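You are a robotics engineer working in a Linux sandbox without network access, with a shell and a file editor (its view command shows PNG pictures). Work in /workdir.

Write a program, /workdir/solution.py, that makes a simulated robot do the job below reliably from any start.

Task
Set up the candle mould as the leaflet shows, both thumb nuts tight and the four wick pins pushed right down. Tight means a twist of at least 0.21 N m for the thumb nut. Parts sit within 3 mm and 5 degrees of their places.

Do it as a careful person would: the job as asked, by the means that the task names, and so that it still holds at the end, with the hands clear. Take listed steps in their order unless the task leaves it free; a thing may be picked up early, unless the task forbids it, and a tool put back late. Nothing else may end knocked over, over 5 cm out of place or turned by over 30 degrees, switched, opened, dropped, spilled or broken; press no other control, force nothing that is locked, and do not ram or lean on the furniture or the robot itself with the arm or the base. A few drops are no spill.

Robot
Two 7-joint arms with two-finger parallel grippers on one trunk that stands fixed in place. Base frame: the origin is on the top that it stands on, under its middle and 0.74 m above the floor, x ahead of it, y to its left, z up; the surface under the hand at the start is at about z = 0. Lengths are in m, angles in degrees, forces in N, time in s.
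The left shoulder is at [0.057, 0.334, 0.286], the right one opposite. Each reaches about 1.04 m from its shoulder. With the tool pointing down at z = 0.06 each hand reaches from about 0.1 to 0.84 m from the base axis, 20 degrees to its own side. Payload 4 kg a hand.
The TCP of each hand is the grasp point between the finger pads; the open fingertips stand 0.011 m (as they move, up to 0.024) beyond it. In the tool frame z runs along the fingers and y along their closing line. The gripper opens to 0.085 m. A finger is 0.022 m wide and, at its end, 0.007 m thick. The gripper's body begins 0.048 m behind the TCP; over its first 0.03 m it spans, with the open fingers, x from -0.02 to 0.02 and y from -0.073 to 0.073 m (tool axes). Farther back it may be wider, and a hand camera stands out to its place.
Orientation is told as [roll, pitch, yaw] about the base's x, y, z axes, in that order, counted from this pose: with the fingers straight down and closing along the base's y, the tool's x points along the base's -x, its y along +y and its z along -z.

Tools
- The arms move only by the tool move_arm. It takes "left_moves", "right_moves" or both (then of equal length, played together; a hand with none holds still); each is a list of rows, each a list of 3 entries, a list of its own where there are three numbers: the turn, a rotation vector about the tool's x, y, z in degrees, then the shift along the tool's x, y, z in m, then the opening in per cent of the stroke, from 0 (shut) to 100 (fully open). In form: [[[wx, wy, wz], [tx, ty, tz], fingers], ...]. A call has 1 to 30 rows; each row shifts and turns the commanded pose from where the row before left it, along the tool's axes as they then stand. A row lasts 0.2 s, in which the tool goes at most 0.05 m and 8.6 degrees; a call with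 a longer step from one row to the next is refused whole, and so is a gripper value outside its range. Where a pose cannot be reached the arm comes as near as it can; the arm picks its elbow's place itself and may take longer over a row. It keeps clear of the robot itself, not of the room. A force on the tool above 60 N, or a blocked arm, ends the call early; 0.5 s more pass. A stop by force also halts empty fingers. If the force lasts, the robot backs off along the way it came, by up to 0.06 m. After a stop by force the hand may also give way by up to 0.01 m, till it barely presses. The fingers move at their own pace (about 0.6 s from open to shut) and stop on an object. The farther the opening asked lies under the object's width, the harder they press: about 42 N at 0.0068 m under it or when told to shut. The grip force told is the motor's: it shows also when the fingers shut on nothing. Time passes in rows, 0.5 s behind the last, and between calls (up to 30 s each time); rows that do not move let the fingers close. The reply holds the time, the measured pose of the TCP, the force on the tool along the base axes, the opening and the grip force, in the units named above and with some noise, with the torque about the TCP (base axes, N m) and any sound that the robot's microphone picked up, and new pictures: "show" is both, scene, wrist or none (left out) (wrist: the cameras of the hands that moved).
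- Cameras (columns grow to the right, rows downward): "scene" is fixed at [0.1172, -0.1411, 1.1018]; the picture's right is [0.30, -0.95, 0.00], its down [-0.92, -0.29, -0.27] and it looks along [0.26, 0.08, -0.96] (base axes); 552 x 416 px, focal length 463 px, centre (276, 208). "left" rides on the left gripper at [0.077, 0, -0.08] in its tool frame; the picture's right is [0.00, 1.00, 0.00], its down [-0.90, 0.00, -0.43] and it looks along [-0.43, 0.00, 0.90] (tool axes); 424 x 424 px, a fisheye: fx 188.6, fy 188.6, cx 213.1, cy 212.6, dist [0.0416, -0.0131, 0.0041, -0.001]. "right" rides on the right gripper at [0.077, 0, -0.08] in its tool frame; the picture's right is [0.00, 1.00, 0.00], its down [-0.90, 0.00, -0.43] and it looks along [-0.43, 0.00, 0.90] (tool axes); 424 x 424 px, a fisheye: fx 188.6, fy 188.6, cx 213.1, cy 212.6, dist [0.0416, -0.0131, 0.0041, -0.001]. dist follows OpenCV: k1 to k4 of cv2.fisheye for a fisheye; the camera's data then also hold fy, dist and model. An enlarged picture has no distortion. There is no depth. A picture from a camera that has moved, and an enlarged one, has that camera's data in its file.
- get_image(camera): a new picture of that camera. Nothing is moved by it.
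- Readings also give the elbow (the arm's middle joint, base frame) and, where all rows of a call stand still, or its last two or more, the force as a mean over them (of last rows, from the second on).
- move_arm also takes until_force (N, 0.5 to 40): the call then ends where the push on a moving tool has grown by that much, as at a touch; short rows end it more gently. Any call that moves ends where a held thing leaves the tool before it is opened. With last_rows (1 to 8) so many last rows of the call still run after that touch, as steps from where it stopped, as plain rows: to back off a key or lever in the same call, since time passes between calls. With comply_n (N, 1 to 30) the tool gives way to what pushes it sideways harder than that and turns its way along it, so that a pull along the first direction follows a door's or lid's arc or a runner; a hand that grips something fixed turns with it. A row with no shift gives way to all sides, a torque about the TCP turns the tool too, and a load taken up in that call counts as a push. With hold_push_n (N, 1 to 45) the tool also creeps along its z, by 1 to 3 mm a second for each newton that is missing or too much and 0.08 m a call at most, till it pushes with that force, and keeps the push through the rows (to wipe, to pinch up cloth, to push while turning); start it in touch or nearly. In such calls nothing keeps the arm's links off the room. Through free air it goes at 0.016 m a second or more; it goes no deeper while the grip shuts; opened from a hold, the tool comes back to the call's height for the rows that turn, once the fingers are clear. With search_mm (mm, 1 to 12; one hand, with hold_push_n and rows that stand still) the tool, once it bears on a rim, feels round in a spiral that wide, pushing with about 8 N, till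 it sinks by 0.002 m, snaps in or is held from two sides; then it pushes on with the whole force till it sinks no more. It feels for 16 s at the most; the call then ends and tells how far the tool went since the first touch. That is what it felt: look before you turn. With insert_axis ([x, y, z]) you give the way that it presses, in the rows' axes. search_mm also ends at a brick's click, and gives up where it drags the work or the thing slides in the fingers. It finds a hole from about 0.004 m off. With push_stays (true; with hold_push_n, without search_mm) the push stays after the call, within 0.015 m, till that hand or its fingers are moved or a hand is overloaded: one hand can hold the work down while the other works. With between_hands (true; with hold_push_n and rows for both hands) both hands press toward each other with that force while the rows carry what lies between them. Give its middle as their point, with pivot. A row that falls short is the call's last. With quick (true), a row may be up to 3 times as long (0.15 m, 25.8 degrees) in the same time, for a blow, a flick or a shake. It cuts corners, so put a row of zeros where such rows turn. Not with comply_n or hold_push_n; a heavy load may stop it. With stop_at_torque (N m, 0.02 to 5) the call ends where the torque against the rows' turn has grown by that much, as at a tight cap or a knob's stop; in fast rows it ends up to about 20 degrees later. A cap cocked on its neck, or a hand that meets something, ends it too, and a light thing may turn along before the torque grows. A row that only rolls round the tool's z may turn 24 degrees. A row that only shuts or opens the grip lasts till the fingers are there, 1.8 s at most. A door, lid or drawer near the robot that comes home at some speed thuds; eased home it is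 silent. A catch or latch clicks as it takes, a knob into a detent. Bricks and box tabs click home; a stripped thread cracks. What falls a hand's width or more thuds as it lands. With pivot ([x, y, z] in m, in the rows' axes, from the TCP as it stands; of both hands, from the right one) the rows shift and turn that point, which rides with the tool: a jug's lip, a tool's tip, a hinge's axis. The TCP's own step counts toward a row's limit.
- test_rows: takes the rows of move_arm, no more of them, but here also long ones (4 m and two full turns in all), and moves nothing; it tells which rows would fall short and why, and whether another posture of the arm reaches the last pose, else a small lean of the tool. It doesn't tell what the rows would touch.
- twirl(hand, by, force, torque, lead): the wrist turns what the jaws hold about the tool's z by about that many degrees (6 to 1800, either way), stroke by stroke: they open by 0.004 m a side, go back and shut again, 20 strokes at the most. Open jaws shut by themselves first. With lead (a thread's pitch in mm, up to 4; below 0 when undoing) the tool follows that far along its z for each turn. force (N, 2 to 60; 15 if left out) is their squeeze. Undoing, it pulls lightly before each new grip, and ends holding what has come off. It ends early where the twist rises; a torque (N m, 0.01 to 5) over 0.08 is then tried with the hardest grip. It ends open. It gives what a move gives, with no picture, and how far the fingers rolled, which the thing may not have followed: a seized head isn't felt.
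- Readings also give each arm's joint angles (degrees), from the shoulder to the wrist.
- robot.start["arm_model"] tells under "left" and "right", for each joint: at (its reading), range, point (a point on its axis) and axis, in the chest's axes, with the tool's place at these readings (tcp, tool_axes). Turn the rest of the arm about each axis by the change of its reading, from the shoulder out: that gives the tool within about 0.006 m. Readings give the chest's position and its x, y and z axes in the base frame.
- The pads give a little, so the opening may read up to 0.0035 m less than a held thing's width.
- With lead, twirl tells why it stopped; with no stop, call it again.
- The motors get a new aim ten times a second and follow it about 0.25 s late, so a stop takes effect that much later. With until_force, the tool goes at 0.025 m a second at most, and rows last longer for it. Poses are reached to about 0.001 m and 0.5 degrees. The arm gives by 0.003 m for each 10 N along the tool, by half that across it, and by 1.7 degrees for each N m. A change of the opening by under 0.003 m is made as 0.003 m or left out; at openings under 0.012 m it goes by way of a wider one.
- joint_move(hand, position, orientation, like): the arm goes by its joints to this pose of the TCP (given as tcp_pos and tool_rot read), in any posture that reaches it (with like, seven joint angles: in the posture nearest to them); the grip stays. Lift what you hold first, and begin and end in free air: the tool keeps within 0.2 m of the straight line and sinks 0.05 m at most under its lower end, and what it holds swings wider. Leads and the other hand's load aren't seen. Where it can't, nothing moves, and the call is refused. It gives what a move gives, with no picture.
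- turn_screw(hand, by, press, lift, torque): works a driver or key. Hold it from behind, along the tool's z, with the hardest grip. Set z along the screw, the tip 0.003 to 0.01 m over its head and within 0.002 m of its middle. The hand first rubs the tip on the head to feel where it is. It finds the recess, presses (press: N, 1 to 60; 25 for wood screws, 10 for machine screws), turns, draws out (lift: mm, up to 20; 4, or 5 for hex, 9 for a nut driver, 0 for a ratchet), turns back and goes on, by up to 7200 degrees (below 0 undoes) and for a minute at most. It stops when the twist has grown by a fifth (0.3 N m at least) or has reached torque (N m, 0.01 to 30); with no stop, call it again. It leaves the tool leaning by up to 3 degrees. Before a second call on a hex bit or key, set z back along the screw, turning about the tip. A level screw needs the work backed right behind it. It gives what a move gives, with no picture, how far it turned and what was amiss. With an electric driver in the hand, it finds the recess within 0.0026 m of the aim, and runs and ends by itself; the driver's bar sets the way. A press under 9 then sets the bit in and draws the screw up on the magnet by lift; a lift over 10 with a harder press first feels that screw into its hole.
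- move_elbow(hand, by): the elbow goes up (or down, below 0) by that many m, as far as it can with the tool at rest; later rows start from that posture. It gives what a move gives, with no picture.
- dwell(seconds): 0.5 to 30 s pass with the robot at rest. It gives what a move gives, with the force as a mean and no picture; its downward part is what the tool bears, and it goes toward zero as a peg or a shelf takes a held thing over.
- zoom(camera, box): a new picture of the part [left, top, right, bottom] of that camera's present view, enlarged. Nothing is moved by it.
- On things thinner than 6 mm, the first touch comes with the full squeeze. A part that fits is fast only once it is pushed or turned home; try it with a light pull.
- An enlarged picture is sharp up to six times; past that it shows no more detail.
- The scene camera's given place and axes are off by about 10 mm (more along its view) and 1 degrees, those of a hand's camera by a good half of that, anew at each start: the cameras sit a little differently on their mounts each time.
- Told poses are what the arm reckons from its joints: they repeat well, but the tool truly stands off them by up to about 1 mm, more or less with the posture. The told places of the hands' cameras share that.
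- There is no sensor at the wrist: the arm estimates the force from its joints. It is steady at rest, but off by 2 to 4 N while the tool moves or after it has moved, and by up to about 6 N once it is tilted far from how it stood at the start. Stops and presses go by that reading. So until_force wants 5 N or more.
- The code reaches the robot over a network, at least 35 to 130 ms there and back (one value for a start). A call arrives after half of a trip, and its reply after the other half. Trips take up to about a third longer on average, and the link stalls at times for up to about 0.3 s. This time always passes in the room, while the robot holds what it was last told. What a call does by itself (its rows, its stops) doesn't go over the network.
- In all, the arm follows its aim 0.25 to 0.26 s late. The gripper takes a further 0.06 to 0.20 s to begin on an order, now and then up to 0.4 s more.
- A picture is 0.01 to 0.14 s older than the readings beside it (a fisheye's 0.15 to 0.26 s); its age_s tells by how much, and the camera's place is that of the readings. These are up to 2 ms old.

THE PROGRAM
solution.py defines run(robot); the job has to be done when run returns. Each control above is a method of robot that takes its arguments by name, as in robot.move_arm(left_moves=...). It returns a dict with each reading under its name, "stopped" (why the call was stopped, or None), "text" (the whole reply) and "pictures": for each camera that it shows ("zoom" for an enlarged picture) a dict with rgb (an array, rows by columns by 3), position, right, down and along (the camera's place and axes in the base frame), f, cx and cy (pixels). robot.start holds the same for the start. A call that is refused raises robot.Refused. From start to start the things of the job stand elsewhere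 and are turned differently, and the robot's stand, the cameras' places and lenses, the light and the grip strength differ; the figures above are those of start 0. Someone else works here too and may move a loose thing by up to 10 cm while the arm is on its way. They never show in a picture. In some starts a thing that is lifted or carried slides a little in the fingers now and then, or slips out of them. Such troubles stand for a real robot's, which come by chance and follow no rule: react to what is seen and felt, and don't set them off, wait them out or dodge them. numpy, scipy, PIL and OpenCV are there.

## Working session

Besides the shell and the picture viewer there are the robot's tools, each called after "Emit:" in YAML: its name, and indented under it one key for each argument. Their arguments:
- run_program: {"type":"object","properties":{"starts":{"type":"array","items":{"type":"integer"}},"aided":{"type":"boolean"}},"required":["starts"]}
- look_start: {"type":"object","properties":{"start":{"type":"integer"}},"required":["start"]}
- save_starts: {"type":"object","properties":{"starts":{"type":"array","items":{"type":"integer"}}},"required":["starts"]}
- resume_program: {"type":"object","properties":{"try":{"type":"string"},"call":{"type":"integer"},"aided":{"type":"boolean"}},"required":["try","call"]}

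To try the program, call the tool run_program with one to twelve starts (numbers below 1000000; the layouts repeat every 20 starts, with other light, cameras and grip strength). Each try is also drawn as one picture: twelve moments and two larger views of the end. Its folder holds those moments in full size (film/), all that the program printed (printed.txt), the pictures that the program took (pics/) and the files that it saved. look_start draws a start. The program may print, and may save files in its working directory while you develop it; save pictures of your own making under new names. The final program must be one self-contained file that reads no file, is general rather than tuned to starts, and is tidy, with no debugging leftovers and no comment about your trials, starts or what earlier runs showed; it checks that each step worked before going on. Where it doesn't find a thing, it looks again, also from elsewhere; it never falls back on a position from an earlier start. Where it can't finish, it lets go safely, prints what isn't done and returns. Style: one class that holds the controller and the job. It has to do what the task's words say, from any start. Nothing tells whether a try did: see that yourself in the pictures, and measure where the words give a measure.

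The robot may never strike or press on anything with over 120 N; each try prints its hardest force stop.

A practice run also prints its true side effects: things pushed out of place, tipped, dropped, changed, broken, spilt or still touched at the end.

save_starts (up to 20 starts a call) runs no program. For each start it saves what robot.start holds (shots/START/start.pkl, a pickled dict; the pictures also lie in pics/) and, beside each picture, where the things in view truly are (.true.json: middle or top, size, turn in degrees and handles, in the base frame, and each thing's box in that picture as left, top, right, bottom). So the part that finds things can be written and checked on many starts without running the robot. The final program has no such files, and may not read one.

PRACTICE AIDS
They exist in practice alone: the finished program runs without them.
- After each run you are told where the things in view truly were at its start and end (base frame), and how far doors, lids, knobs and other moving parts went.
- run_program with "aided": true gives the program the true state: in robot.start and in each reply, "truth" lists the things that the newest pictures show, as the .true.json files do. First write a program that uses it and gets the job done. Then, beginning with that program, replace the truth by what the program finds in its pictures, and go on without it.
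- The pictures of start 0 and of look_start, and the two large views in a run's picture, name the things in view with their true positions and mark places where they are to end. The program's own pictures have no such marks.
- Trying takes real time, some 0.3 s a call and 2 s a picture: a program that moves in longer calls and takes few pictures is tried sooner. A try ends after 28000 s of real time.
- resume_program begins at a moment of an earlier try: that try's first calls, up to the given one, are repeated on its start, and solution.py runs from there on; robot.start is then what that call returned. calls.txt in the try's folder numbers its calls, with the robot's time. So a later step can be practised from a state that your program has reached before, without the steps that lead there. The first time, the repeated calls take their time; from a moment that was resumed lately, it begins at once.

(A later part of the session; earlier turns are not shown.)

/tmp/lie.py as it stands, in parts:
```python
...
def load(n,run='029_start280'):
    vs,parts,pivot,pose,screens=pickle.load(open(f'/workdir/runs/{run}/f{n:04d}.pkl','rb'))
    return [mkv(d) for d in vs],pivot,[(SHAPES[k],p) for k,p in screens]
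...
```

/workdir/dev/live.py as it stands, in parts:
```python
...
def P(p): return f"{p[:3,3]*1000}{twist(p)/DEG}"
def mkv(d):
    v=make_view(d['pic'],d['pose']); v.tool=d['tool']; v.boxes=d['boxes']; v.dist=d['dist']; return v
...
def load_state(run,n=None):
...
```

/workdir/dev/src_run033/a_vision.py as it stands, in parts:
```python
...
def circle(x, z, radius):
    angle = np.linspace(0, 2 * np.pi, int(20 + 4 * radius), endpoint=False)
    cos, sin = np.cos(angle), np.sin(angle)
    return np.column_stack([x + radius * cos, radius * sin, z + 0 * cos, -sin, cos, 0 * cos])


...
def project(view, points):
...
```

Emit:
run_program:
  starts: [311,312,313,314,315,316,317,318,319]
  aided: true

```text
start 311: the program ran to its end; ended at 1020 s after 721 calls; force stops 0; side effects: none; picture: runs/033_start311/film.png
truly, at the start (base frame, m): mould base middle [0.366, -0.022, 0.083], turned -89.0 degrees; silicone plug middle [0.268, 0.232, 0.013], turned 139.0 degrees; mould tube middle [0.527, 0.263, 0.045], turned 113.0 degrees; wick pin middle [0.441, -0.292, 0.084], turned -90.0 degrees; silicone plug middle [0.23, 0.152, 0.013], turned 54.0 degrees; mould tube middle [0.211, 0.358, 0.045], turned -56.0 degrees; wick pin middle [0.441, -0.331, 0.084], turned -90.0 degrees; silicone plug middle [0.397, 0.282, 0.013], turned -74.0 degrees; mould tube middle [0.312, 0.326, 0.045], turned -100.0 degrees; wick pin middle [0.442, -0.37, 0.084], turned -90.0 degrees; silicone plug middle [0.133, 0.193, 0.013], turned 69.0 degrees; mould tube middle [0.398, 0.211, 0.045], turned -124.0 degrees; wick pin middle [0.442, -0.409, 0.084], turned -90.0 degrees; pouring plate middle [0.201, -0.051, 0.015], turned 58.0 degrees; pin guide bar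 middle [0.475, -0.05, 0.017], turned -90.0 degrees; spacer middle [0.4, -0.306, 0.01], turned -78.0 degrees
truly, at the end (base frame, m): mould base middle [0.366, -0.022, 0.083], turned -90.0 degrees; silicone plug middle [0.366, 0.009, 0.025], turned 108.0 degrees; mould tube middle [0.367, -0.112, 0.071], turned 115.0 degrees; wick pin middle [0.441, -0.292, 0.084], turned -90.0 degrees; silicone plug middle [0.367, -0.112, 0.025], turned 100.0 degrees; mould tube middle [0.366, 0.008, 0.071], turned -46.0 degrees; wick pin middle [0.441, -0.331, 0.084], turned -90.0 degrees; silicone plug middle [0.366, -0.052, 0.025], turned -124.0 degrees; mould tube middle [0.366, -0.053, 0.071], turned -130.0 degrees; wick pin middle [0.442, -0.37, 0.084], turned -90.0 degrees; silicone plug middle [0.365, 0.068, 0.025], turned 153.0 degrees; mould tube middle [0.365, 0.069, 0.071], turned -7.0 degrees; wick pin middle [0.442, -0.409, 0.084], turned -90.0 degrees; pouring plate middle [0.366, -0.022, 0.118], turned 90.0 degrees; pin guide bar middle [0.365, -0.021, 0.149], turned -89.0 degrees; spacer middle [0.364, 0.117, 0.134], turned -17.0 degrees
built 14 MB 412

start 312: the program ran to its end; ended at 1437 s after 872 calls; force stops 0; side effects: none; picture: runs/033_start312/film.png
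truly, at the start (base frame, m): mould base middle [0.365, -0.069, 0.083], turned -85.0 degrees; silicone plug middle [0.381, 0.256, 0.013], turned -53.0 degrees; mould tube middle [0.41, 0.343, 0.045], turned -65.0 degrees; wick pin middle [0.441, -0.292, 0.084], turned -90.0 degrees; silicone plug middle [0.202, 0.211, 0.013], turned -87.0 degrees; mould tube middle [0.235, 0.147, 0.045], turned 128.0 degrees; wick pin middle [0.441, -0.331, 0.084], turned -90.0 degrees; silicone plug middle [0.562, 0.124, 0.013], turned -64.0 degrees; mould tube middle [0.311, 0.166, 0.045], turned -175.0 degrees; wick pin middle [0.442, -0.37, 0.084], turned -90.0 degrees; silicone plug middle [0.542, 0.278, 0.013], turned 134.0 degrees; mould tube middle [0.057, 0.187, 0.045], turned 106.0 degrees; wick pin middle [0.442, -0.409, 0.084], turned -90.0 degrees; pouring plate middle [0.144, -0.042, 0.007], turned 92.0 degrees; pin guide bar middle [0.475, -0.05, 0.017], turned -90.0 degrees; spacer middle [0.315, -0.381, 0.01], turned 32.0 degrees
truly, at the end (base frame, m): mould base middle [0.365, -0.069, 0.083], turned -85.0 degrees; mould tube middle [0.362, -0.04, 0.071], turned -71.0 degrees; wick pin middle [0.441, -0.292, 0.084], turned -90.0 degrees; mould tube middle [0.367, -0.099, 0.071], turned 144.0 degrees; wick pin middle [0.441, -0.331, 0.084], turned -90.0 degrees; silicone plug middle [0.357, 0.021, 0.025], turned 50.0 degrees; mould tube middle [0.373, -0.159, 0.071], turned 130.0 degrees; wick pin middle [0.442, -0.37, 0.084], turned -90.0 degrees; mould tube middle [0.357, 0.021, 0.071], turned 49.0 degrees; wick pin middle [0.442, -0.409, 0.084], turned -90.0 degrees; pouring plate middle [0.365, -0.069, 0.118], turned 95.0 degrees; pin guide bar middle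 [0.365, -0.069, 0.149], turned -85.0 degrees; spacer middle [0.377, -0.207, 0.134], turned 38.0 degrees; spacer middle [0.352, 0.069, 0.134], turned 128.0 degrees; thumb nut middle [0.353, 0.068, 0.169], turned -109.0 degrees; thumb nut middle [0.377, -0.207, 0.169], turned 52.0 degrees
built 14 MB 476

start 313: the program ran to its end; ended at 2968 s after 1783 calls; force stops 0; side effects: none; picture: runs/033_start313/film.png
truly, at the start (base frame, m): mould base middle [0.392, 0.076, 0.083], turned -92.0 degrees; silicone plug middle [0.17, 0.105, 0.013], turned 102.0 degrees; mould tube middle [0.378, 0.389, 0.045], turned 7.0 degrees; wick pin middle [0.441, -0.192, 0.084], turned -90.0 degrees; silicone plug middle [0.182, 0.35, 0.013], turned -161.0 degrees; mould tube middle [0.532, 0.417, 0.045], turned 14.0 degrees; wick pin middle [0.441, -0.231, 0.084], turned -90.0 degrees; silicone plug middle [0.305, 0.463, 0.013], turned 166.0 degrees; mould tube middle [0.268, 0.334, 0.045], turned 105.0 degrees; wick pin middle [0.441, -0.27, 0.084], turned -90.0 degrees; silicone plug middle [0.345, 0.316, 0.013], turned -99.0 degrees; mould tube middle [0.45, 0.455, 0.045], turned 122.0 degrees; wick pin middle [0.441, -0.309, 0.084], turned -90.0 degrees; pouring plate middle [0.255, 0.05, 0.019], turned -90.0 degrees; pin guide bar middle [0.469, 0.053, 0.017], turned -91.0 degrees; spacer middle [0.342, -0.336, 0.01], turned -42.0 degrees
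truly, at the end (base frame, m): mould base middle [0.392, 0.076, 0.083], turned -92.0 degrees; silicone plug middle [0.392, 0.106, 0.025], turned 109.0 degrees; mould tube middle [0.391, 0.046, 0.071], turned -25.0 degrees; wick pin middle [0.441, -0.192, 0.084], turned -90.0 degrees; silicone plug middle [0.395, 0.166, 0.025], turned 127.0 degrees; mould tube middle [0.389, -0.015, 0.071], turned -58.0 degrees; wick pin middle [0.441, -0.231, 0.084], turned -90.0 degrees; silicone plug middle [0.391, 0.047, 0.025], turned 155.0 degrees; mould tube middle [0.395, 0.167, 0.071], turned 59.0 degrees; wick pin middle [0.441, -0.27, 0.084], turned -90.0 degrees; silicone plug middle [0.389, -0.014, 0.025], turned -111.0 degrees; mould tube middle [0.392, 0.105, 0.071], turned 100.0 degrees; wick pin middle [0.441, -0.309, 0.084], turned -90.0 degrees; pouring plate middle [0.392, 0.076, 0.118], turned -92.0 degrees; pin guide bar middle [0.392, 0.076, 0.149], turned -92.0 degrees; spacer middle [0.397, 0.214, 0.134], turned 35.0 degrees
[0] is None or (kw.get('hand')!=a.name and a.name+'_moves' not in kw): return g(**kw)
                                                                                                  ~^^^^^^
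  File "solution.py", line 2239, in g
    if time.time()-_t0>MAXREAL[0]: raise SystemExit('real time is up')
                                   ^^^^^^^^^^^^^^^^^^^^^^^^^^^^^^^^^^^
SystemExit: real time is up

built 13 MB 565

start 314: the program ran to its end; ended at 2957 s after 1861 calls; force stops 0; side effects: none; picture: runs/033_start314/film.png
truly, at the start (base frame, m): mould base middle [0.388, -0.049, 0.083], turned 86.0 degrees; silicone plug middle [0.186, 0.076, 0.013], turned 60.0 degrees; mould tube middle [0.453, 0.255, 0.045], turned -154.0 degrees; wick pin middle [0.441, -0.292, 0.084], turned -90.0 degrees; silicone plug middle [0.151, 0.248, 0.013], turned -56.0 degrees; mould tube middle [0.314, 0.253, 0.045], turned -87.0 degrees; wick pin middle [0.441, -0.331, 0.084], turned -90.0 degrees; silicone plug middle [0.112, 0.014, 0.013], turned -48.0 degrees; mould tube middle [0.455, 0.173, 0.045], turned -64.0 degrees; wick pin middle [0.442, -0.37, 0.084], turned -90.0 degrees; silicone plug middle [0.517, 0.339, 0.013], turned -85.0 degrees; mould tube middle [0.235, 0.356, 0.045], turned 95.0 degrees; wick pin middle [0.442, -0.409, 0.084], turned -90.0 degrees; pouring plate middle [0.255, -0.05, 0.019], turned -90.0 degrees; pin guide bar middle [0.475, -0.05, 0.017], turned -90.0 degrees; spacer middle [0.447, -0.495, 0.01], turned -56.0 degrees
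truly, at the end (base frame, m): mould base middle [0.388, -0.049, 0.083], turned 86.0 degrees; silicone plug middle [0.385, -0.079, 0.025], turned 105.0 degrees; mould tube middle [0.39, -0.019, 0.071], turned -159.0 degrees; wick pin middle [0.441, -0.292, 0.084], turned -90.0 degrees; silicone plug middle [0.394, 0.04, 0.025], turned -48.0 degrees; mould tube middle [0.385, -0.079, 0.071], turned -172.0 degrees; wick pin middle [0.441, -0.331, 0.084], turned -90.0 degrees; silicone plug middle [0.39, -0.019, 0.025], turned 9.0 degrees; mould tube middle [0.381, -0.138, 0.071], turned -128.0 degrees; wick pin middle [0.442, -0.37, 0.084], turned -90.0 degrees; silicone plug middle [0.381, -0.138, 0.025], turned -179.0 degrees; mould tube middle [0.394, 0.041, 0.071], turned 101.0 degrees; wick pin middle [0.442, -0.409, 0.084], turned -90.0 degrees; pouring plate middle [0.387, -0.049, 0.118], turned -94.0 degrees; pin guide bar middle [0.387, -0.049, 0.149], turned -94.0 degrees; spacer middle [0.378, -0.186, 0.134], turned -31.0 degrees
[0] is None or (kw.get('hand')!=a.name and a.name+'_moves' not in kw): return g(**kw)
                                                                                                  ~^^^^^^
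  File "solution.py", line 2239, in g
    if time.time()-_t0>MAXREAL[0]: raise SystemExit('real time is up')
                                   ^^^^^^^^^^^^^^^^^^^^^^^^^^^^^^^^^^^
SystemExit: real time is up

built 13 MB 549

start 315: the program ran to its end; ended at 785 s after 550 calls; force stops 0; side effects: none; picture: runs/033_start315/film.png
truly, at the start (base frame, m): mould base middle [0.353, 0.11, 0.083], turned 93.0 degrees; silicone plug middle [0.145, 0.08, 0.013], turned 87.0 degrees; mould tube middle [0.494, 0.46, 0.045], turned -80.0 degrees; wick pin middle [0.441, -0.092, 0.084], turned -90.0 degrees; silicone plug middle [0.086, 0.249, 0.013], turned -81.0 degrees; mould tube middle [0.328, 0.309, 0.045], turned 179.0 degrees; wick pin middle [0.441, -0.131, 0.084], turned -90.0 degrees; silicone plug middle [0.35, 0.388, 0.013], turned -161.0 degrees; mould tube middle [0.346, 0.56, 0.045], turned -157.0 degrees; wick pin middle [0.441, -0.17, 0.084], turned -90.0 degrees; silicone plug middle [0.449, 0.347, 0.013], turned 34.0 degrees; mould tube middle [0.292, 0.463, 0.045], turned 144.0 degrees; wick pin middle [0.441, -0.209, 0.084], turned -90.0 degrees; pouring plate middle [0.255, 0.15, 0.019], turned -90.0 degrees; pin guide bar middle [0.475, 0.15, 0.017], turned -90.0 degrees; spacer middle [0.64, -0.066, 0.01], turned -68.0 degrees
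truly, at the end (base frame, m): mould base middle [0.353, 0.11, 0.083], turned 93.0 degrees; silicone plug middle [0.355, 0.08, 0.025], turned 139.0 degrees; mould tube middle [0.355, 0.079, 0.071], turned -108.0 degrees; silicone plug middle [0.348, 0.2, 0.025], turned -147.0 degrees; mould tube middle [0.358, 0.019, 0.071], turned 122.0 degrees; silicone plug middle [0.352, 0.14, 0.025], turned -168.0 degrees; mould tube middle [0.347, 0.2, 0.071], turned -174.0 degrees; wick pin middle [0.441, -0.17, 0.084], turned -90.0 degrees; silicone plug middle [0.358, 0.02, 0.025], turned 40.0 degrees; mould tube middle [0.351, 0.14, 0.071], turned 127.0 degrees; wick pin middle [0.441, -0.209, 0.084], turned -90.0 degrees; pouring plate middle [0.353, 0.11, 0.118], turned -87.0 degrees; pin guide bar middle [0.353, 0.11, 0.149], turned -87.0 degrees; spacer middle [0.345, 0.249, 0.134], turned -24.0 degrees; spacer middle [0.36, -0.028, 0.134], turned 27.0 degrees; thumb nut middle [0.345, 0.248, 0.169], turned 54.0 degrees
built 14 MB 408

start 316: the program ran to its end; ended at 1295 s after 807 calls; force stops 0; side effects: none; picture: runs/033_start316/film.png
truly, at the start (base frame, m): mould base middle [0.349, 0.069, 0.083], turned -87.0 degrees; silicone plug middle [0.271, 0.364, 0.013], turned 123.0 degrees; mould tube middle [0.368, 0.311, 0.045], turned -41.0 degrees; wick pin middle [0.441, -0.192, 0.084], turned -90.0 degrees; silicone plug middle [0.634, 0.285, 0.013], turned -22.0 degrees; mould tube middle [0.068, 0.222, 0.045], turned 117.0 degrees; wick pin middle [0.441, -0.231, 0.084], turned -90.0 degrees; silicone plug middle [0.162, 0.035, 0.013], turned -146.0 degrees; mould tube middle [0.231, 0.271, 0.045], turned 102.0 degrees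; wick pin middle [0.441, -0.27, 0.084], turned -90.0 degrees; silicone plug middle [0.177, 0.193, 0.013], turned -39.0 degrees; mould tube middle [0.492, 0.293, 0.045], turned 177.0 degrees; wick pin middle [0.442, -0.309, 0.084], turned -90.0 degrees; pouring plate middle [0.255, 0.05, 0.019], turned -90.0 degrees; pin guide bar middle [0.463, 0.054, 0.017], turned -84.0 degrees; spacer middle [0.431, -0.423, 0.01], turned -117.0 degrees
truly, at the end (base frame, m): mould base middle [0.349, 0.069, 0.083], turned -87.0 degrees; silicone plug middle [0.348, 0.1, 0.025], turned 124.0 degrees; mould tube middle [0.351, 0.04, 0.071], turned -118.0 degrees; wick pin middle [0.441, -0.192, 0.084], turned -90.0 degrees; silicone plug middle [0.346, 0.16, 0.025], turned 80.0 degrees; mould tube middle [0.346, 0.16, 0.071], turned 70.0 degrees; wick pin middle [0.441, -0.231, 0.084], turned -90.0 degrees; silicone plug middle [0.354, -0.02, 0.025], turned -100.0 degrees; mould tube middle [0.348, 0.1, 0.071], turned 108.0 degrees; wick pin middle [0.441, -0.27, 0.084], turned -90.0 degrees; silicone plug middle [0.351, 0.04, 0.025], turned -67.0 degrees; mould tube middle [0.355, -0.02, 0.071], turned 170.0 degrees; wick pin middle [0.442, -0.309, 0.084], turned -90.0 degrees; pouring plate middle [0.35, 0.07, 0.118], turned -87.0 degrees; pin guide bar middle [0.35, 0.07, 0.149], turned -87.0 degrees; spacer middle [0.343, 0.207, 0.134], turned 42.0 degrees
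built 14 MB 511

start 317: the program ran to its end; ended at 2999 s after 1563 calls; force stops 0; side effects: none; picture: runs/033_start317/film.png
truly, at the start (base frame, m): mould base middle [0.273, 0.011, 0.083], turned -84.0 degrees; silicone plug middle [0.057, 0.126, 0.013], turned 16.0 degrees; mould tube middle [0.155, 0.365, 0.045], turned -171.0 degrees; wick pin middle [0.341, -0.242, 0.084], turned -90.0 degrees; silicone plug middle [0.158, 0.228, 0.013], turned -108.0 degrees; mould tube middle [0.076, -0.052, 0.045], turned 103.0 degrees; wick pin middle [0.341, -0.281, 0.084], turned -90.0 degrees; silicone plug middle [0.533, 0.259, 0.013], turned -130.0 degrees; mould tube middle [0.382, 0.264, 0.045], turned 116.0 degrees; wick pin middle [0.342, -0.32, 0.084], turned -90.0 degrees; silicone plug middle [0.294, 0.315, 0.013], turned -66.0 degrees; mould tube middle [0.344, 0.383, 0.045], turned -25.0 degrees; wick pin middle [0.342, -0.359, 0.084], turned -90.0 degrees; pouring plate middle [0.155, 0.0, 0.019], turned -90.0 degrees; pin guide bar middle [0.375, 0.0, 0.017], turned -90.0 degrees; spacer middle [0.23, -0.443, 0.01], turned -97.0 degrees
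truly, at the end (base frame, m): mould base middle [0.273, 0.011, 0.083], turned -84.0 degrees; silicone plug middle [0.277, -0.018, 0.025], turned 13.0 degrees; mould tube middle [0.155, 0.365, 0.045], turned -171.0 degrees; wick pin middle [0.341, -0.242, 0.084], turned -90.0 degrees; silicone plug middle [0.282, -0.079, 0.025], turned -158.0 degrees; mould tube middle [0.076, -0.052, 0.045], turned 103.0 degrees; wick pin middle [0.341, -0.281, 0.084], turned -90.0 degrees; silicone plug middle [0.485, 0.176, 0.016], turned -143.0 degrees; mould tube middle [0.382, 0.264, 0.045], turned 116.0 degrees; wick pin middle [0.342, -0.32, 0.084], turned -90.0 degrees; silicone plug middle [0.27, 0.041, 0.025], turned -50.0 degrees; mould tube middle [0.344, 0.383, 0.045], turned -25.0 degrees; wick pin middle [0.342, -0.359, 0.084], turned -90.0 degrees; pouring plate middle [0.155, 0.0, 0.019], turned -90.0 degrees; pin guide bar middle [0.375, 0.0, 0.017], turned -90.0 degrees; spacer middle [0.23, -0.443, 0.01], turned -97.0 degrees
, in swing
    return self.call('dwell', seconds=0.5)
           ~~~~~~~~~^^^^^^^^^^^^^^^^^^^^^^
  File "solution.py", line 1029, in call
    reply = getattr(self.robot, control)(**arguments)
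  File "solution.py", line 2239, in g
    if time.time()-_t0>MAXREAL[0]: raise SystemExit('real time is up')
                                   ^^^^^^^^^^^^^^^^^^^^^^^^^^^^^^^^^^^
SystemExit: real time is up

built 3 MB 591

start 318: the program ran to its end; ended at 1018 s after 675 calls; force stops 0; side effects: none; picture: runs/033_start318/film.png
truly, at the start (base frame, m): mould base middle [0.354, 0.057, 0.083], turned -89.0 degrees; silicone plug middle [0.151, 0.284, 0.013], turned -141.0 degrees; mould tube middle [0.161, 0.411, 0.045], turned 85.0 degrees; wick pin middle [0.441, -0.142, 0.084], turned -90.0 degrees; silicone plug middle [0.341, 0.388, 0.013], turned -58.0 degrees; mould tube middle [0.466, 0.347, 0.045], turned -169.0 degrees; wick pin middle [0.441, -0.181, 0.084], turned -90.0 degrees; silicone plug middle [0.157, 0.008, 0.013], turned 78.0 degrees; mould tube middle [0.414, 0.431, 0.045], turned 74.0 degrees; wick pin middle [0.441, -0.22, 0.084], turned -90.0 degrees; silicone plug middle [0.533, 0.364, 0.013], turned -125.0 degrees; mould tube middle [0.255, 0.338, 0.045], turned -156.0 degrees; wick pin middle [0.441, -0.259, 0.084], turned -90.0 degrees; pouring plate middle [0.255, 0.1, 0.019], turned -90.0 degrees; pin guide bar middle [0.475, 0.1, 0.017], turned -90.0 degrees; spacer middle [0.538, -0.179, 0.01], turned 147.0 degrees
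truly, at the end (base frame, m): mould base middle [0.354, 0.057, 0.083], turned -89.0 degrees; silicone plug middle [0.352, 0.147, 0.025], turned -173.0 degrees; mould tube middle [0.352, 0.146, 0.071], turned 17.0 degrees; wick pin middle [0.441, -0.142, 0.084], turned -90.0 degrees; silicone plug middle [0.355, 0.027, 0.025], turned -93.0 degrees; mould tube middle [0.357, -0.033, 0.071], turned 142.0 degrees; wick pin middle [0.441, -0.181, 0.084], turned -90.0 degrees; silicone plug middle [0.356, -0.033, 0.025], turned 29.0 degrees; mould tube middle [0.355, 0.027, 0.071], turned 46.0 degrees; wick pin middle [0.441, -0.22, 0.084], turned -90.0 degrees; silicone plug middle [0.354, 0.088, 0.025], turned 167.0 degrees; mould tube middle [0.353, 0.088, 0.071], turned -143.0 degrees; wick pin middle [0.441, -0.259, 0.084], turned -90.0 degrees; pouring plate middle [0.354, 0.057, 0.118], turned -89.0 degrees; pin guide bar middle [0.354, 0.058, 0.149], turned -88.0 degrees; spacer middle [0.357, -0.08, 0.134], turned -172.0 degrees
built 14 MB 461

start 319: the program ran to its end; ended at 1804 s after 1025 calls; force stops 0; side effects: none; picture: runs/033_start319/film.png
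truly, at the start (base frame, m): mould base middle [0.346, -0.078, 0.083], turned 141.0 degrees; silicone plug middle [0.197, -0.237, 0.013], turned 18.0 degrees; mould tube middle [0.106, -0.01, 0.045], turned 162.0 degrees; wick pin middle [0.589, -0.248, 0.084], turned -45.0 degrees; silicone plug middle [0.342, 0.249, 0.013], turned -27.0 degrees; mould tube middle [0.179, 0.08, 0.045], turned 34.0 degrees; wick pin middle [0.617, -0.276, 0.084], turned -45.0 degrees; silicone plug middle [0.161, -0.069, 0.013], turned 70.0 degrees; mould tube middle [0.21, 0.145, 0.045], turned 139.0 degrees; wick pin middle [0.644, -0.303, 0.084], turned -45.0 degrees; silicone plug middle [0.126, -0.139, 0.013], turned -43.0 degrees; mould tube middle [0.01, 0.101, 0.045], turned 39.0 degrees; wick pin middle [0.672, -0.331, 0.084], turned -45.0 degrees; pouring plate middle [0.3, -0.427, 0.007], turned -62.0 degrees; pin guide bar middle [0.442, -0.053, 0.017], turned -45.0 degrees; spacer middle [0.497, -0.261, 0.01], turned -179.0 degrees
truly, at the end (base frame, m): mould base middle [0.347, -0.078, 0.083], turned 141.0 degrees; silicone plug middle [0.369, -0.097, 0.025], turned 59.0 degrees; mould tube middle [0.277, -0.02, 0.071], turned 162.0 degrees; wick pin middle [0.589, -0.248, 0.084], turned -45.0 degrees; silicone plug middle [0.277, -0.021, 0.025], turned -101.0 degrees; mould tube middle [0.37, -0.096, 0.071], turned 21.0 degrees; wick pin middle [0.617, -0.276, 0.084], turned -45.0 degrees; silicone plug middle [0.416, -0.134, 0.025], turned 151.0 degrees; mould tube middle [0.416, -0.135, 0.071], turned 89.0 degrees; wick pin middle [0.644, -0.303, 0.084], turned -45.0 degrees; silicone plug middle [0.324, -0.059, 0.025], turned -119.0 degrees; mould tube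 middle [0.324, -0.059, 0.071], turned 89.0 degrees; wick pin middle [0.672, -0.331, 0.084], turned -45.0 degrees; pouring plate middle [0.347, -0.078, 0.118], turned -39.0 degrees; pin guide bar middle [0.347, -0.077, 0.149], turned -39.0 degrees; spacer middle [0.454, -0.165, 0.134], turned -178.0 degrees
built 14 MB 428
```

```bash
cd /workdir; for s in 311 312 313 314 315 316 317 318 319; do echo == $s; grep -n "plan_shift\|!! \|  seek \|DROPPED" runs/033_start$s/log.txt | grep -v "install: \|take: \|persist\|slipped out" | head -16 | cut -c1-170; done
```

```text
== 311
43:DROPPED plug [ 367.2 -111.2   76.3] to seat 1
139:!! fetch: RuntimeError the plug is not where it was
159:  seek 10s plug [133.2 192.7  13. ] missing 0
177:DROPPED plug [257.4 110.8 238.9] to seat 116
197:  seek 10s plug [257.4 110.8  12. ] missing 0
286:  seek 12s tube [398.7 209.4  12. ] missing 0
514:DROPPED spacer [ 366.6 -160.   177.7] to seat 1
655:DROPPED nut [ 393.1 -204.7  227.8] to seat 321
679:  seek 4s nut [ 393.1 -204.7   12. ] missing 0
== 312
36:DROPPED plug [563.2 123.1 212.6] to seat 341
47:  seek 2s plug [563.2 123.1  12. ] missing 0
48:  plan_shift 12s left cost 31.9 pick 0.0 put 0.0 w40.00029627348298 tilt 0 plug at [550.6 125.3  25.7] lean 180 SPOT [514.9 369.6] lean 180
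83:DROPPED plug [ 371.7 -159.7  119.5] to seat 1
98:  plan_shift 10s left cost 26.9 pick 0.0 put 0.0 w40.00029247122209 tilt 0 plug at [514.9 369.   26. ] lean 180 SPOT [475.  209.5] lean 180
497:DROPPED spacer [390.2 -73.1 245. ] to seat 142
558:  seek 19s spacer [390.2 -73.1  12. ] missing 0
559:  plan_shift 16s left cost 28.2 pick 6.0 put 0.0 w28.207118412126306 tilt -15 spacer at [422.3 -73.2  10. ] lean 90 SPOT [389.  161.5] lean 90
666:DROPPED nut [ 264.7 -160.2  227.8] to seat 121
685:  seek 5s nut [ 264.7 -160.2   12. ] missing 0
686:  plan_shift 12s right cost 27.7 pick 5.0 put 0.0 w33.999999630128755 tilt 0 nut at [225.3 -21.   14.9] lean 90 SPOT [347. 250.] lean 90
773:DROPPED nut [434.6 181.6 197.9] to seat 1
784:  seek 1s nut [434.6 181.6  12. ] missing 0
== 313
40:DROPPED plug [388.7 -14.6 208.5] to seat 1
112:DROPPED plug [392.7 105.9  76.2] to seat 0
438:DROPPED spacer [420.5 186.4 243.1] to seat 36
468:  seek 4s spacer [396.6 213.  123.8] missing 0
469:  plan_shift 22s left cost 19.8 pick 0.0 put 0.0 w28.207282324610915 tilt 0 spacer at [456.5 300.3  10. ] lean 90 SPOT [223.5 -92.5] lean 90
585:DROPPED nut [ 373.6 -131.5  228.8] to seat 71
594:  seek 1s nut [ 373.6 -131.5   12. ] missing 0
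595:  plan_shift 34s right cost 67.7 pick 5.0 put 0.0 w30.00245871838376 tilt -30 nut at [ 366.5 -101.2   15.9] lean 180 SPOT [151.1  25.8] lean 180
608:!! fetch: RuntimeError the nut is not gripped properly
633:DROPPED nut [387.7 -61.9 200.6] to seat 0
649:  plan_shift 15s right cost 62.3 pick 15.0 put 0.0 w30.00858875985354 tilt -30 nut at [ 366.5 -100.7   16.1] lean 180 SPOT [ 195.9 -213.4] lean 180
659:!! fetch: RuntimeError the nut is not gripped properly
664:  plan_shift 16s right cost 79.0 pick 32.0 put 0.0 w30.0157857841651 tilt -30 nut at [366.6 -99.1  16.1] lean 180 SPOT [ 195.9 -213.4] lean 180
675:!! fetch: RuntimeError the nut is not gripped properly
680:  plan_shift 14s None
681:!! choose: RuntimeError the nut cannot be reached
== 314
32:!! fetch: RuntimeError the plug is not where it was
49:  seek 10s plug [517.5 338.6  13. ] missing 0
67:DROPPED plug [ 381.1 -139.1  129.5] to seat 1
172:DROPPED plug [247.6 201.4 239.6] to seat 218
192:  seek 10s plug [247.6 201.4  12. ] missing 0
551:DROPPED nut [ 371.4 -202.4  229.5] to seat 18
711:  seek 103s nut [ 377.8 -186.5  154. ] missing 1
946:  seek 82s nut [387.1 -49.2  -0.3] missing 1
1124:  seek 99s nut [387.1 -49.2  -0.3] missing 1
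1160:  seek 12s nut [387.1 -49.2  -0.3] missing 0
1161:  plan_shift 13s right cost 27.6 pick 0.0 put 0.0 w33.999999999199346 tilt -15 nut at [ 399.7 -427.4   15. ] lean 90 SPOT [349.  213.4] lean 90
1190:!! fetch: RuntimeError the nut is not where it was
1279:!! travel: RuntimeError the left arm was stopped on its way
1371:  seek 90s nut [355.8 209.   15. ] missing 1
1385:  seek 3s nut [387.1 -49.2  -0.3] missing 0
1400:DROPPED nut [425.  184.7 234.5] to seat 18
== 315
44:DROPPED plug [358.4  21.2  76.4] to seat 1
144:DROPPED plug [392.2 435.8  29. ] to seat 1
155:  seek 3s plug [392.2 435.8  12. ] missing 0
534:DROPPED nut [360.5 -27.2 198.9] to seat 0
== 316
79:DROPPED plug [354.5 -21.4  98.2] to seat 2
150:DROPPED plug [616.7 315.5 226.5] to seat 108
165:!! go_over: RuntimeError no hand can get over a place
194:  seek 24s plug [616.7 315.5  12. ] missing 0
195:  plan_shift 30s left cost 50.4 pick 12.0 put 0.0 w40.0429614894382 tilt 0 plug at [519.7 245.5  23.8] lean 112 SPOT [450.8 431.8] lean 112
278:!! fetch: RuntimeError the plug is not where it was
300:  seek 6s plug [463.1 433.3  18.9] missing 0
452:  seek 1s tube [230.2 272.   12. ] missing 0
473:  seek 1s tube [231.  272.1  12. ] missing 0
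639:DROPPED spacer [333.2 203.4 199.5] to seat 1
715:DROPPED nut [356.8 -67.7 204. ] to seat 1
== 317
50:DROPPED plug [282.8 -78.9  76. ] to seat 1
117:DROPPED plug [499.3 223.8 251.4] to seat 293
209:!! travel: RuntimeError there is no free way for the left arm
244:  seek 123s plug [499.3 223.8  12. ] missing 1
335:!! travel: RuntimeError there is no free way for the right arm
338:!! travel: RuntimeError there is no free way for the left arm
350:!! go_over: RuntimeError no hand can get over a place
378:!! go_over: RuntimeError no hand can get over a place
404:  seek 90s plug [273.4  11.   -0.2] missing 1
448:!! travel: RuntimeError there is no free way for the right arm
451:!! travel: RuntimeError there is no free way for the left arm
470:!! go_over: RuntimeError no hand can get over a place
507:!! go_over: RuntimeError no hand can get over a place
532:  seek 103s plug [273.4  11.   -0.2] missing 1
571:!! travel: RuntimeError there is no free way for the right arm
574:!! travel: RuntimeError there is no free way for the left arm
== 318
58:DROPPED plug [387.1 331.1 238.4] to seat 364
75:  seek 10s plug [387.1 331.1  12. ] missing 0
132:DROPPED plug [354.7  28.3 178.5] to seat 1
427:  seek 3s plate [252.  100.9  12. ] missing 0
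594:DROPPED nut [356.3 -80.2 192.3] to seat 1
== 319
37:DROPPED plug [ 393.9 -146.7  241.2] to seat 25
66:  seek 8s plug [ 416.  -134.1   12.2] missing 0
67:  plan_shift 8s right cost 31.2 pick 2.5 put 0.0 w40.0001901437933 tilt 0 plug at [ 303.8 -216.4   26.2] lean 180 SPOT [ 401.3 -406.7] lean 180
127:!! fetch: RuntimeError the plug is not where it was
147:  seek 10s plug [342.  249.1  13. ] missing 0
200:DROPPED plug [298.4 177.7 227.9] to seat 20
218:  seek 10s plug [298.4 177.7  12. ] missing 0
219:  plan_shift 8s right cost 25.0 pick 0.0 put 0.0 w40.0001960674735 tilt 0 plug at [ 402.  -406.6   26. ] lean 180 SPOT [ 514.7 -576.2] lean 180
305:  seek 9s plug [ 458.9 -405.    12. ] missing 0
633:  seek 2s plate [ 299.1 -427.7   12. ] missing 0
788:DROPPED nut [ 454.  -144.7  229.5] to seat 20
811:  seek 2s nut [ 453.1 -165.1  153.8] missing 0
812:  plan_shift 8s right cost 29.9 pick 0.0 put 0.0 w30.001626354606277 tilt 0 nut at [ 386.4 -321.5   15.9] lean 180 SPOT [ 429.7 -491.5] lean 180
829:DROPPED nut [ 429.5 -490.9   56.9] to seat 1
840:  seek 1s nut [ 429.5 -490.9   12. ] missing 0
841:  plan_shift 10s right cost 33.6 pick 3.0 put 0.0 w30.000851585567624 tilt 0 nut at [ 439.5 -505.9   15.9] lean 180 SPOT [ 401.2 -350.1] lean 180
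```

```bash
cd /workdir && ls runs/033_start317/film | tail -4; sed -n 117,244p runs/033_start317/log.txt | grep -v "^      #\|fit " | cut -c1-200 | head -50; sed -n 1161,1192p runs/033_start314/log.txt | cut -c1-200;  sed -n 1272,1284p runs/033_start314/log.txt | cut -c1-260
```

```text
08_1600s.png
09_1980s.png
10_2715s.png
11_2999s.png
DROPPED plug [499.3 223.8 251.4] to seat 293
TRUTH [(' plug', [277.0, -18.0, 25.0], 13.0, 0), (' plug', [282.0, -79.0, 25.0], -158.0, 0), (' plug', [485.0, 176.0, 16.0], -143.0, 0), (' plug', [294.0, 315.0, 13.0], -66.0, 0)]
!! travel: RuntimeError the plug has slipped out
!! aim: RuntimeError the plug has slipped out
!! install: RuntimeError the plug has slipped out
  SEEK plug [499.3 223.8  12. ]
    identify plug #163 at [499.3 223.8  12. ] floor 0 cpu 5 None
  suspects 1s plug False [294 314  18]0 [276 -20  18]0 [194 360   0]0
    identify plug #187 at [194. 360.   0.] floor 0 cpu 5 None
  suspects 1s plug False [294 314  18]0 [276 -20  18]0 [282 -80  18]0 [192 352   0]0
  suspects 1s plug False [294 314  18]0 [276 -20  18]0 [284 -80  18]0
  suspects 1s plug True [294 314  18]0 [282 -80  18]0 [276 -20  18]0 [702 116  18]0 [484 180  18]0 [-310  590    0]0 [-242  170    0]0 [ 646 -514    0]0
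    identify plug #225 at [484. 180.  18.] floor 145 cpu 3 None
    identify plug #233 at [-310.  590.    0.] floor 0 cpu 6 None
    identify plug #241 at [-242.  170.    0.] floor 0 cpu 5 None
  suspects 2s plug True [294 314  18]0 [282 -80  18]0 [276 -20  18]0 [702 116  18]0 [480 182  18]0 [-384  592    0]0 [-276  734    0]0 [-276  564    0]0 [-230  274    0]0 [482 188   0]0
    identify plug #257 at [-384.  592.    0.] floor 0 cpu 6 None
    identify plug #261 at [-276.  734.    0.] floor 0 cpu 6 None
    identify plug #265 at [-276.  564.    0.] floor 0 cpu 6 None
  suspects 2s plug True [292 314  18]0 [282 -80  18]0 [276 -18  18]0 [702 116  18]0 [ 596 -672    0]0 [480 182  18]0 [-384  592    0]0 [-276  734    0]0 [-276  564    0]0 [-230  274    0]0
    identify plug #287 at [-230.  274.    0.] floor 0 cpu 6 None
    identify plug #295 at [ 380. -348.    0.] floor 0 cpu 5 None
  suspects 2s plug True [282 -78  18]0 [276 -18  18]0 [292 310  18]0 [702 116  18]0 [156 326   0]0 [292 298   0]0 [352  44   0]0 [ 522 -688    0]0 [ 596 -670    0]0 [ 772 -770    0]0
    identify plug #309 at [292. 298.   0.] floor 26 cpu 4 None
    identify plug #313 at [352.  44.   0.] floor 0 cpu 5 None
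    identify plug #320 at [156. 326.   0.] floor 0 cpu 5 None
!! travel: RuntimeError there is no free way for the left arm
  suspects 2s plug True [282 -78  18]0 [276 -18  18]0 [288 314  18]0 [702 116  18]0 [156 326   0]0 [290 298   0]0 [352  44   0]0 [ 510 -668    0]0 [-384  592    0]0 [-276  734    0]0
    identify plug #338 at [-238.  654.    0.] floor 0 cpu 5 None
    identify plug #344 at [ 192. -930.    0.] floor 0 cpu 5 None
    identify plug #348 at [ 316. -980.    0.] floor 0 cpu 5 None
  suspects 2s plug True [282 -78  18]0 [276 -18  18]0 [290 316  18]0 [702 116  18]0 [290 298   0]0 [352  44   0]0 [ 338 -896   18]0 [-164  238    0]0 [ 192 -930    0]0 [ 316 -980    0]0
    identify plug #363 at [ 338. -896.   18.] floor 0 cpu 5 None
    identify plug #371 at [-164.  238.    0.] floor 0 cpu 5 None
    identify plug #379 at [ 328. -942.    0.] floor 0 cpu 5 None
  seek 123s plug [499.3 223.8  12. ] missing 1
  plan_shift 13s right cost 27.6 pick 0.0 put 0.0 w33.999999999199346 tilt -15 nut at [ 399.7 -427.4   15. ] lean 90 SPOT [349.  213.4] lean 90
      #1491 t2302 move_ r  [ 392.9 -425.6  224.6] [ -0.2  -0.1 -59.9] F[ 1.4  0.9 -1.4] T[-20  -1  -1] w46.5 g0 
      #1492 t2315 joint r  [ 386.9 -429.1  225.3] [ -0.2 -15.2  30.3] F[ 1.6  1.1 -0.8] T[-34  14   0] w46.5 g0 
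    fit locate nut #1494 [ 0.1 -0.3 -0. ][0.  0.  0.1] m0.77 n110
      #1495 t2317 move_ r  [ 386.6 -427.7  225.3] [  0.  -14.7  29.7] F[ 1.4  0.2 -0.7] T[-26  17   8] w46.5 g0 
      #1496 t2324 move_ r until=9 [ 387.3 -429.4   69.2] [  0.3 -15.4  30.2] F[0.6 1.1 1.2] T[-16  -8   3] w46.5 g0 
    fit locate nut #1497 [ 0.4  0.4 -0.2][ 0.  0. -0.] m0.83 n121
      #1498 t2327 move_ r until=9 [ 387.  -428.4   29.7] [  0.1 -14.6  30.3] F[1.8 1.2 1.5] T[-44   8 -12] w46.5 g0 
      #1499 t2328 move_ r  [ 387.  -428.3   29.4] [  0.1 -14.6  30.3] F[2.2 1.  1.2] T[-36  14  -9] w16.0 g34 
      #1500 t2329 move_ r  [ 386.7 -428.    50. ] [  0.1 -14.6  30.3] F[ 0.8 -0.1 -2.5] T[ -3 -10   4] w16.0 g34 
      #1501 t2331 move_ r  [ 386.6 -428.5  229.4] [ -0.1 -14.7  30.3] F[ 0.8  1.1 -1.4] T[-12   8   7] w16.0 g34 
      #1502 t2334 joint r  [ 542.5 -134.1  260.7] [  0.  -12.3 111.7] F[ 2.1 -1.1 -1.4] T[-4 36  9] w16.0 g34 
      #1503 t2336 joint r  [361.7 210.7 228.8] [  -0.1  -14.9 -170. ] F[ 2.6 -0.3 -0.4] T[-13  43  12] w16.0 g34 
    fit look_in_hand nut #1505 [-1.8 -0.   1.7][ 0.  -0.9 -0. ] m0.15 n13
    fit look_in_hand nut #1505 [ 1.2 -0.1  5.2][-0.1  4.2  0. ] m0.26 n23
    fit look_in_hand nut #1505 [ 1.  -0.2  5.6][-0.2  5.9  0. ] m0.27 n24
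      #1506 t2346 move_ r until=9 [361.7 210.2  36.5] [  -0.1  -14.9 -170. ] F[ 1.6 -0.1 -0.2] T[-2 19  0] w16.0 g34 
      #1507 t2348 move_ r until=6 [361.9 210.   29.3] [  -0.1  -14.9 -170. ] F[1.7 0.6 1.6] T[-36  29  -2] w16.0 g34 stopped in row 5 (right hand): TOUCH
      #1508 t2349 move_ r  [361.9 210.   29.1] [  -0.1  -14.9 -170. ] F[1.9 1.2 1.2] T[-37  29  -2] w25.5 g0 
      #1509 t2350 move_ r  [361.9 210.   49.8] [  -0.2  -14.9 -170. ] F[ 1.5  0.3 -1.5] T[-11  26   5] w25.5 g0 
      #1510 t2352 move_ r  [361.9 210.5 224.3] [  -0.1  -14.9 -170.1] F[ 1.2  0.9 -0.8] T[-17  15   0] w25.5 g0 
  choose 5s right cost 20.1 pick 0.0 put 0.0 w30 tilt 60 nut at [349.1 213.3  15. ] lean 90 SPOT [435.7 168.9] lean 0
      #1511 t2358 move_ r  [362.  210.5 224.5] [  -0.1  -14.9 -170. ] F[ 1.   0.9 -0.8] T[-25  20 -14] w41.7 g0 
      #1512 t2361 joint r  [370.7 203.5 225.1] [ 11.6 -29.5 141.2] F[1.1 0.3 0.3] T[-12  19   0] w41.7 g0 
    fit locate nut #1514 [-3.  11.4  0. ][ 0.   0.  -9.5] m0.12 n13
      #1515 t2363 move_ r  [370.8 202.5 224.4] [ 11.6 -29.5 141.7] F[ 1.3  1.2 -0.6] T[-24  14 -14] w41.7 g0 
      #1516 t2370 move_ r until=9 [369.8 203.7  73.7] [ 11.5 -29.5 141.7] F[1.6 0.3 0.6] T[-3 37  0] w41.7 g0 
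    fit locate nut #1517 [ 6.1 -2.8 -0.1][ 0.   0.  17.1] m0.31 n46
    fit locate nut #1518 [ 6.2 -2.9 -0.1][ 0.   0.  17.2] m0.25 n37
!! fetch: RuntimeError the nut is not where it was
!! take: RuntimeError the nut is not where it was
!! install: RuntimeError the nut is not where it was
    triangulate nut #1626 False [ 379.6 -133.1  108.6] lean 141
      #1639 t2564 joint r  [ 346.  -498.8  325.5] [  0.1   0.1 -90.2] F[2.3 2.1 0.2] T[-42  28  -8] w84.8 g0 
      #1640 t2567 joint r  [  55.9 -593.2  420.4] [  0.3   0.2 179.8] F[ 2.8 -0.8 -0.7] T[ 2 26  6] w84.8 g0 
      #1642 t2572 joint l  [427.4 761.8 235. ] [   1.5   -2.  -151.4] F[-27.8 -12.7  20.4] T[ -88  -47 -106] w84.0 g0 
      #1644 t2574 move_ l  [427.5 761.6 234.8] [   1.4   -1.9 -151.3] F[-27.7 -13.3  20. ] T[ -84  -43 -107] w84.0 g0 
    identify nut #1645 at [444. 770.   0.] floor 0 cpu 3 None
      #1646 t2579 joint l  [442.  746.8 252.7] [  -7.9   -5.1 -163.8] F[-8.9 -2.7 10.7] T[-47 -39 -35] w83.7 g0 stopped (left hand): the arm was blocked (hand on something outside)
!! travel: RuntimeError the left arm was stopped on its way
      #1647 t2583 joint l  [ 62.6 594.8 420.3] [   0.    -0.1 -180. ] F[-1.7  0.8  0.2] T[ 9 -4 -1] w85.1 g0 
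      #1649 t2588 joint r  [ 312.7 -391.6  419.8] [  -0.1   -0.1 -112.6] F[ 0.8 -1.8  0.3] T[23 -8 11] w84.8 g0 
      #1650 t2592 joint r  [ 175.1 -100.3  419.8] [  0.   -0.1 -44.9] F[ 2.4  0.3 -1.2] T[-14   7  -3] w84.8 g0 
      #1652 t2594 move_ r  [ 175.5 -100.3  419.7] [ -0.1  -0.1 -45. ] F[ 2.1  0.  -1.1] T[-12   7  -6] w84.8 g0 
  suspects 2s nut True [362 208  15]0 [416  22  15]0 [410 -68  15]0 [ 406 -124   15]0 [412 -22  15]0 [570 -68  15]0 [492  16  15]0 [270  10   0]0 [364 210   0]0 [444 770   0]0
```

```bash
cd /workdir && python - <<'E'
import cv2,numpy as np,glob
exec(open('dev/live.py').read())
d='runs/033_start317/'
cs=sorted(glob.glob(d+'chart*.pkl')); print([c[-8:-4] for c in cs][:16])
s=load_state('033_start317'); print(P(s.leaflet),P(s.wall))
ims=[]
for c in cs:
    if int(c[-8:-4])>140 and len(ims)<6:
        vs,_=pickle.load(open(c,'rb')); v=mkv(vs[0]); u=project(v,np.array([.485,.176,.016]))
        im=v.rgb[:,:,::-1].copy().astype(np.uint8); cv2.circle(im,tuple(int(x) for x in u),14,(0,0,255),1); ims.append(im)
cv2.imwrite('v/a.png',np.vstack([np.hstack(ims[:3]),np.hstack(ims[3:6])]))
E
```

```text
['0032', '0039', '0051', '0063', '0073', '0173', '0183', '0197', '0207', '0220', '0253', '0278', '0305', '0332', '0359', '0455']
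[409.  -21.6   0. ][0. 0. 0.] [670.9 -21.5   0. ][ 0.   0.  -0.1]
```

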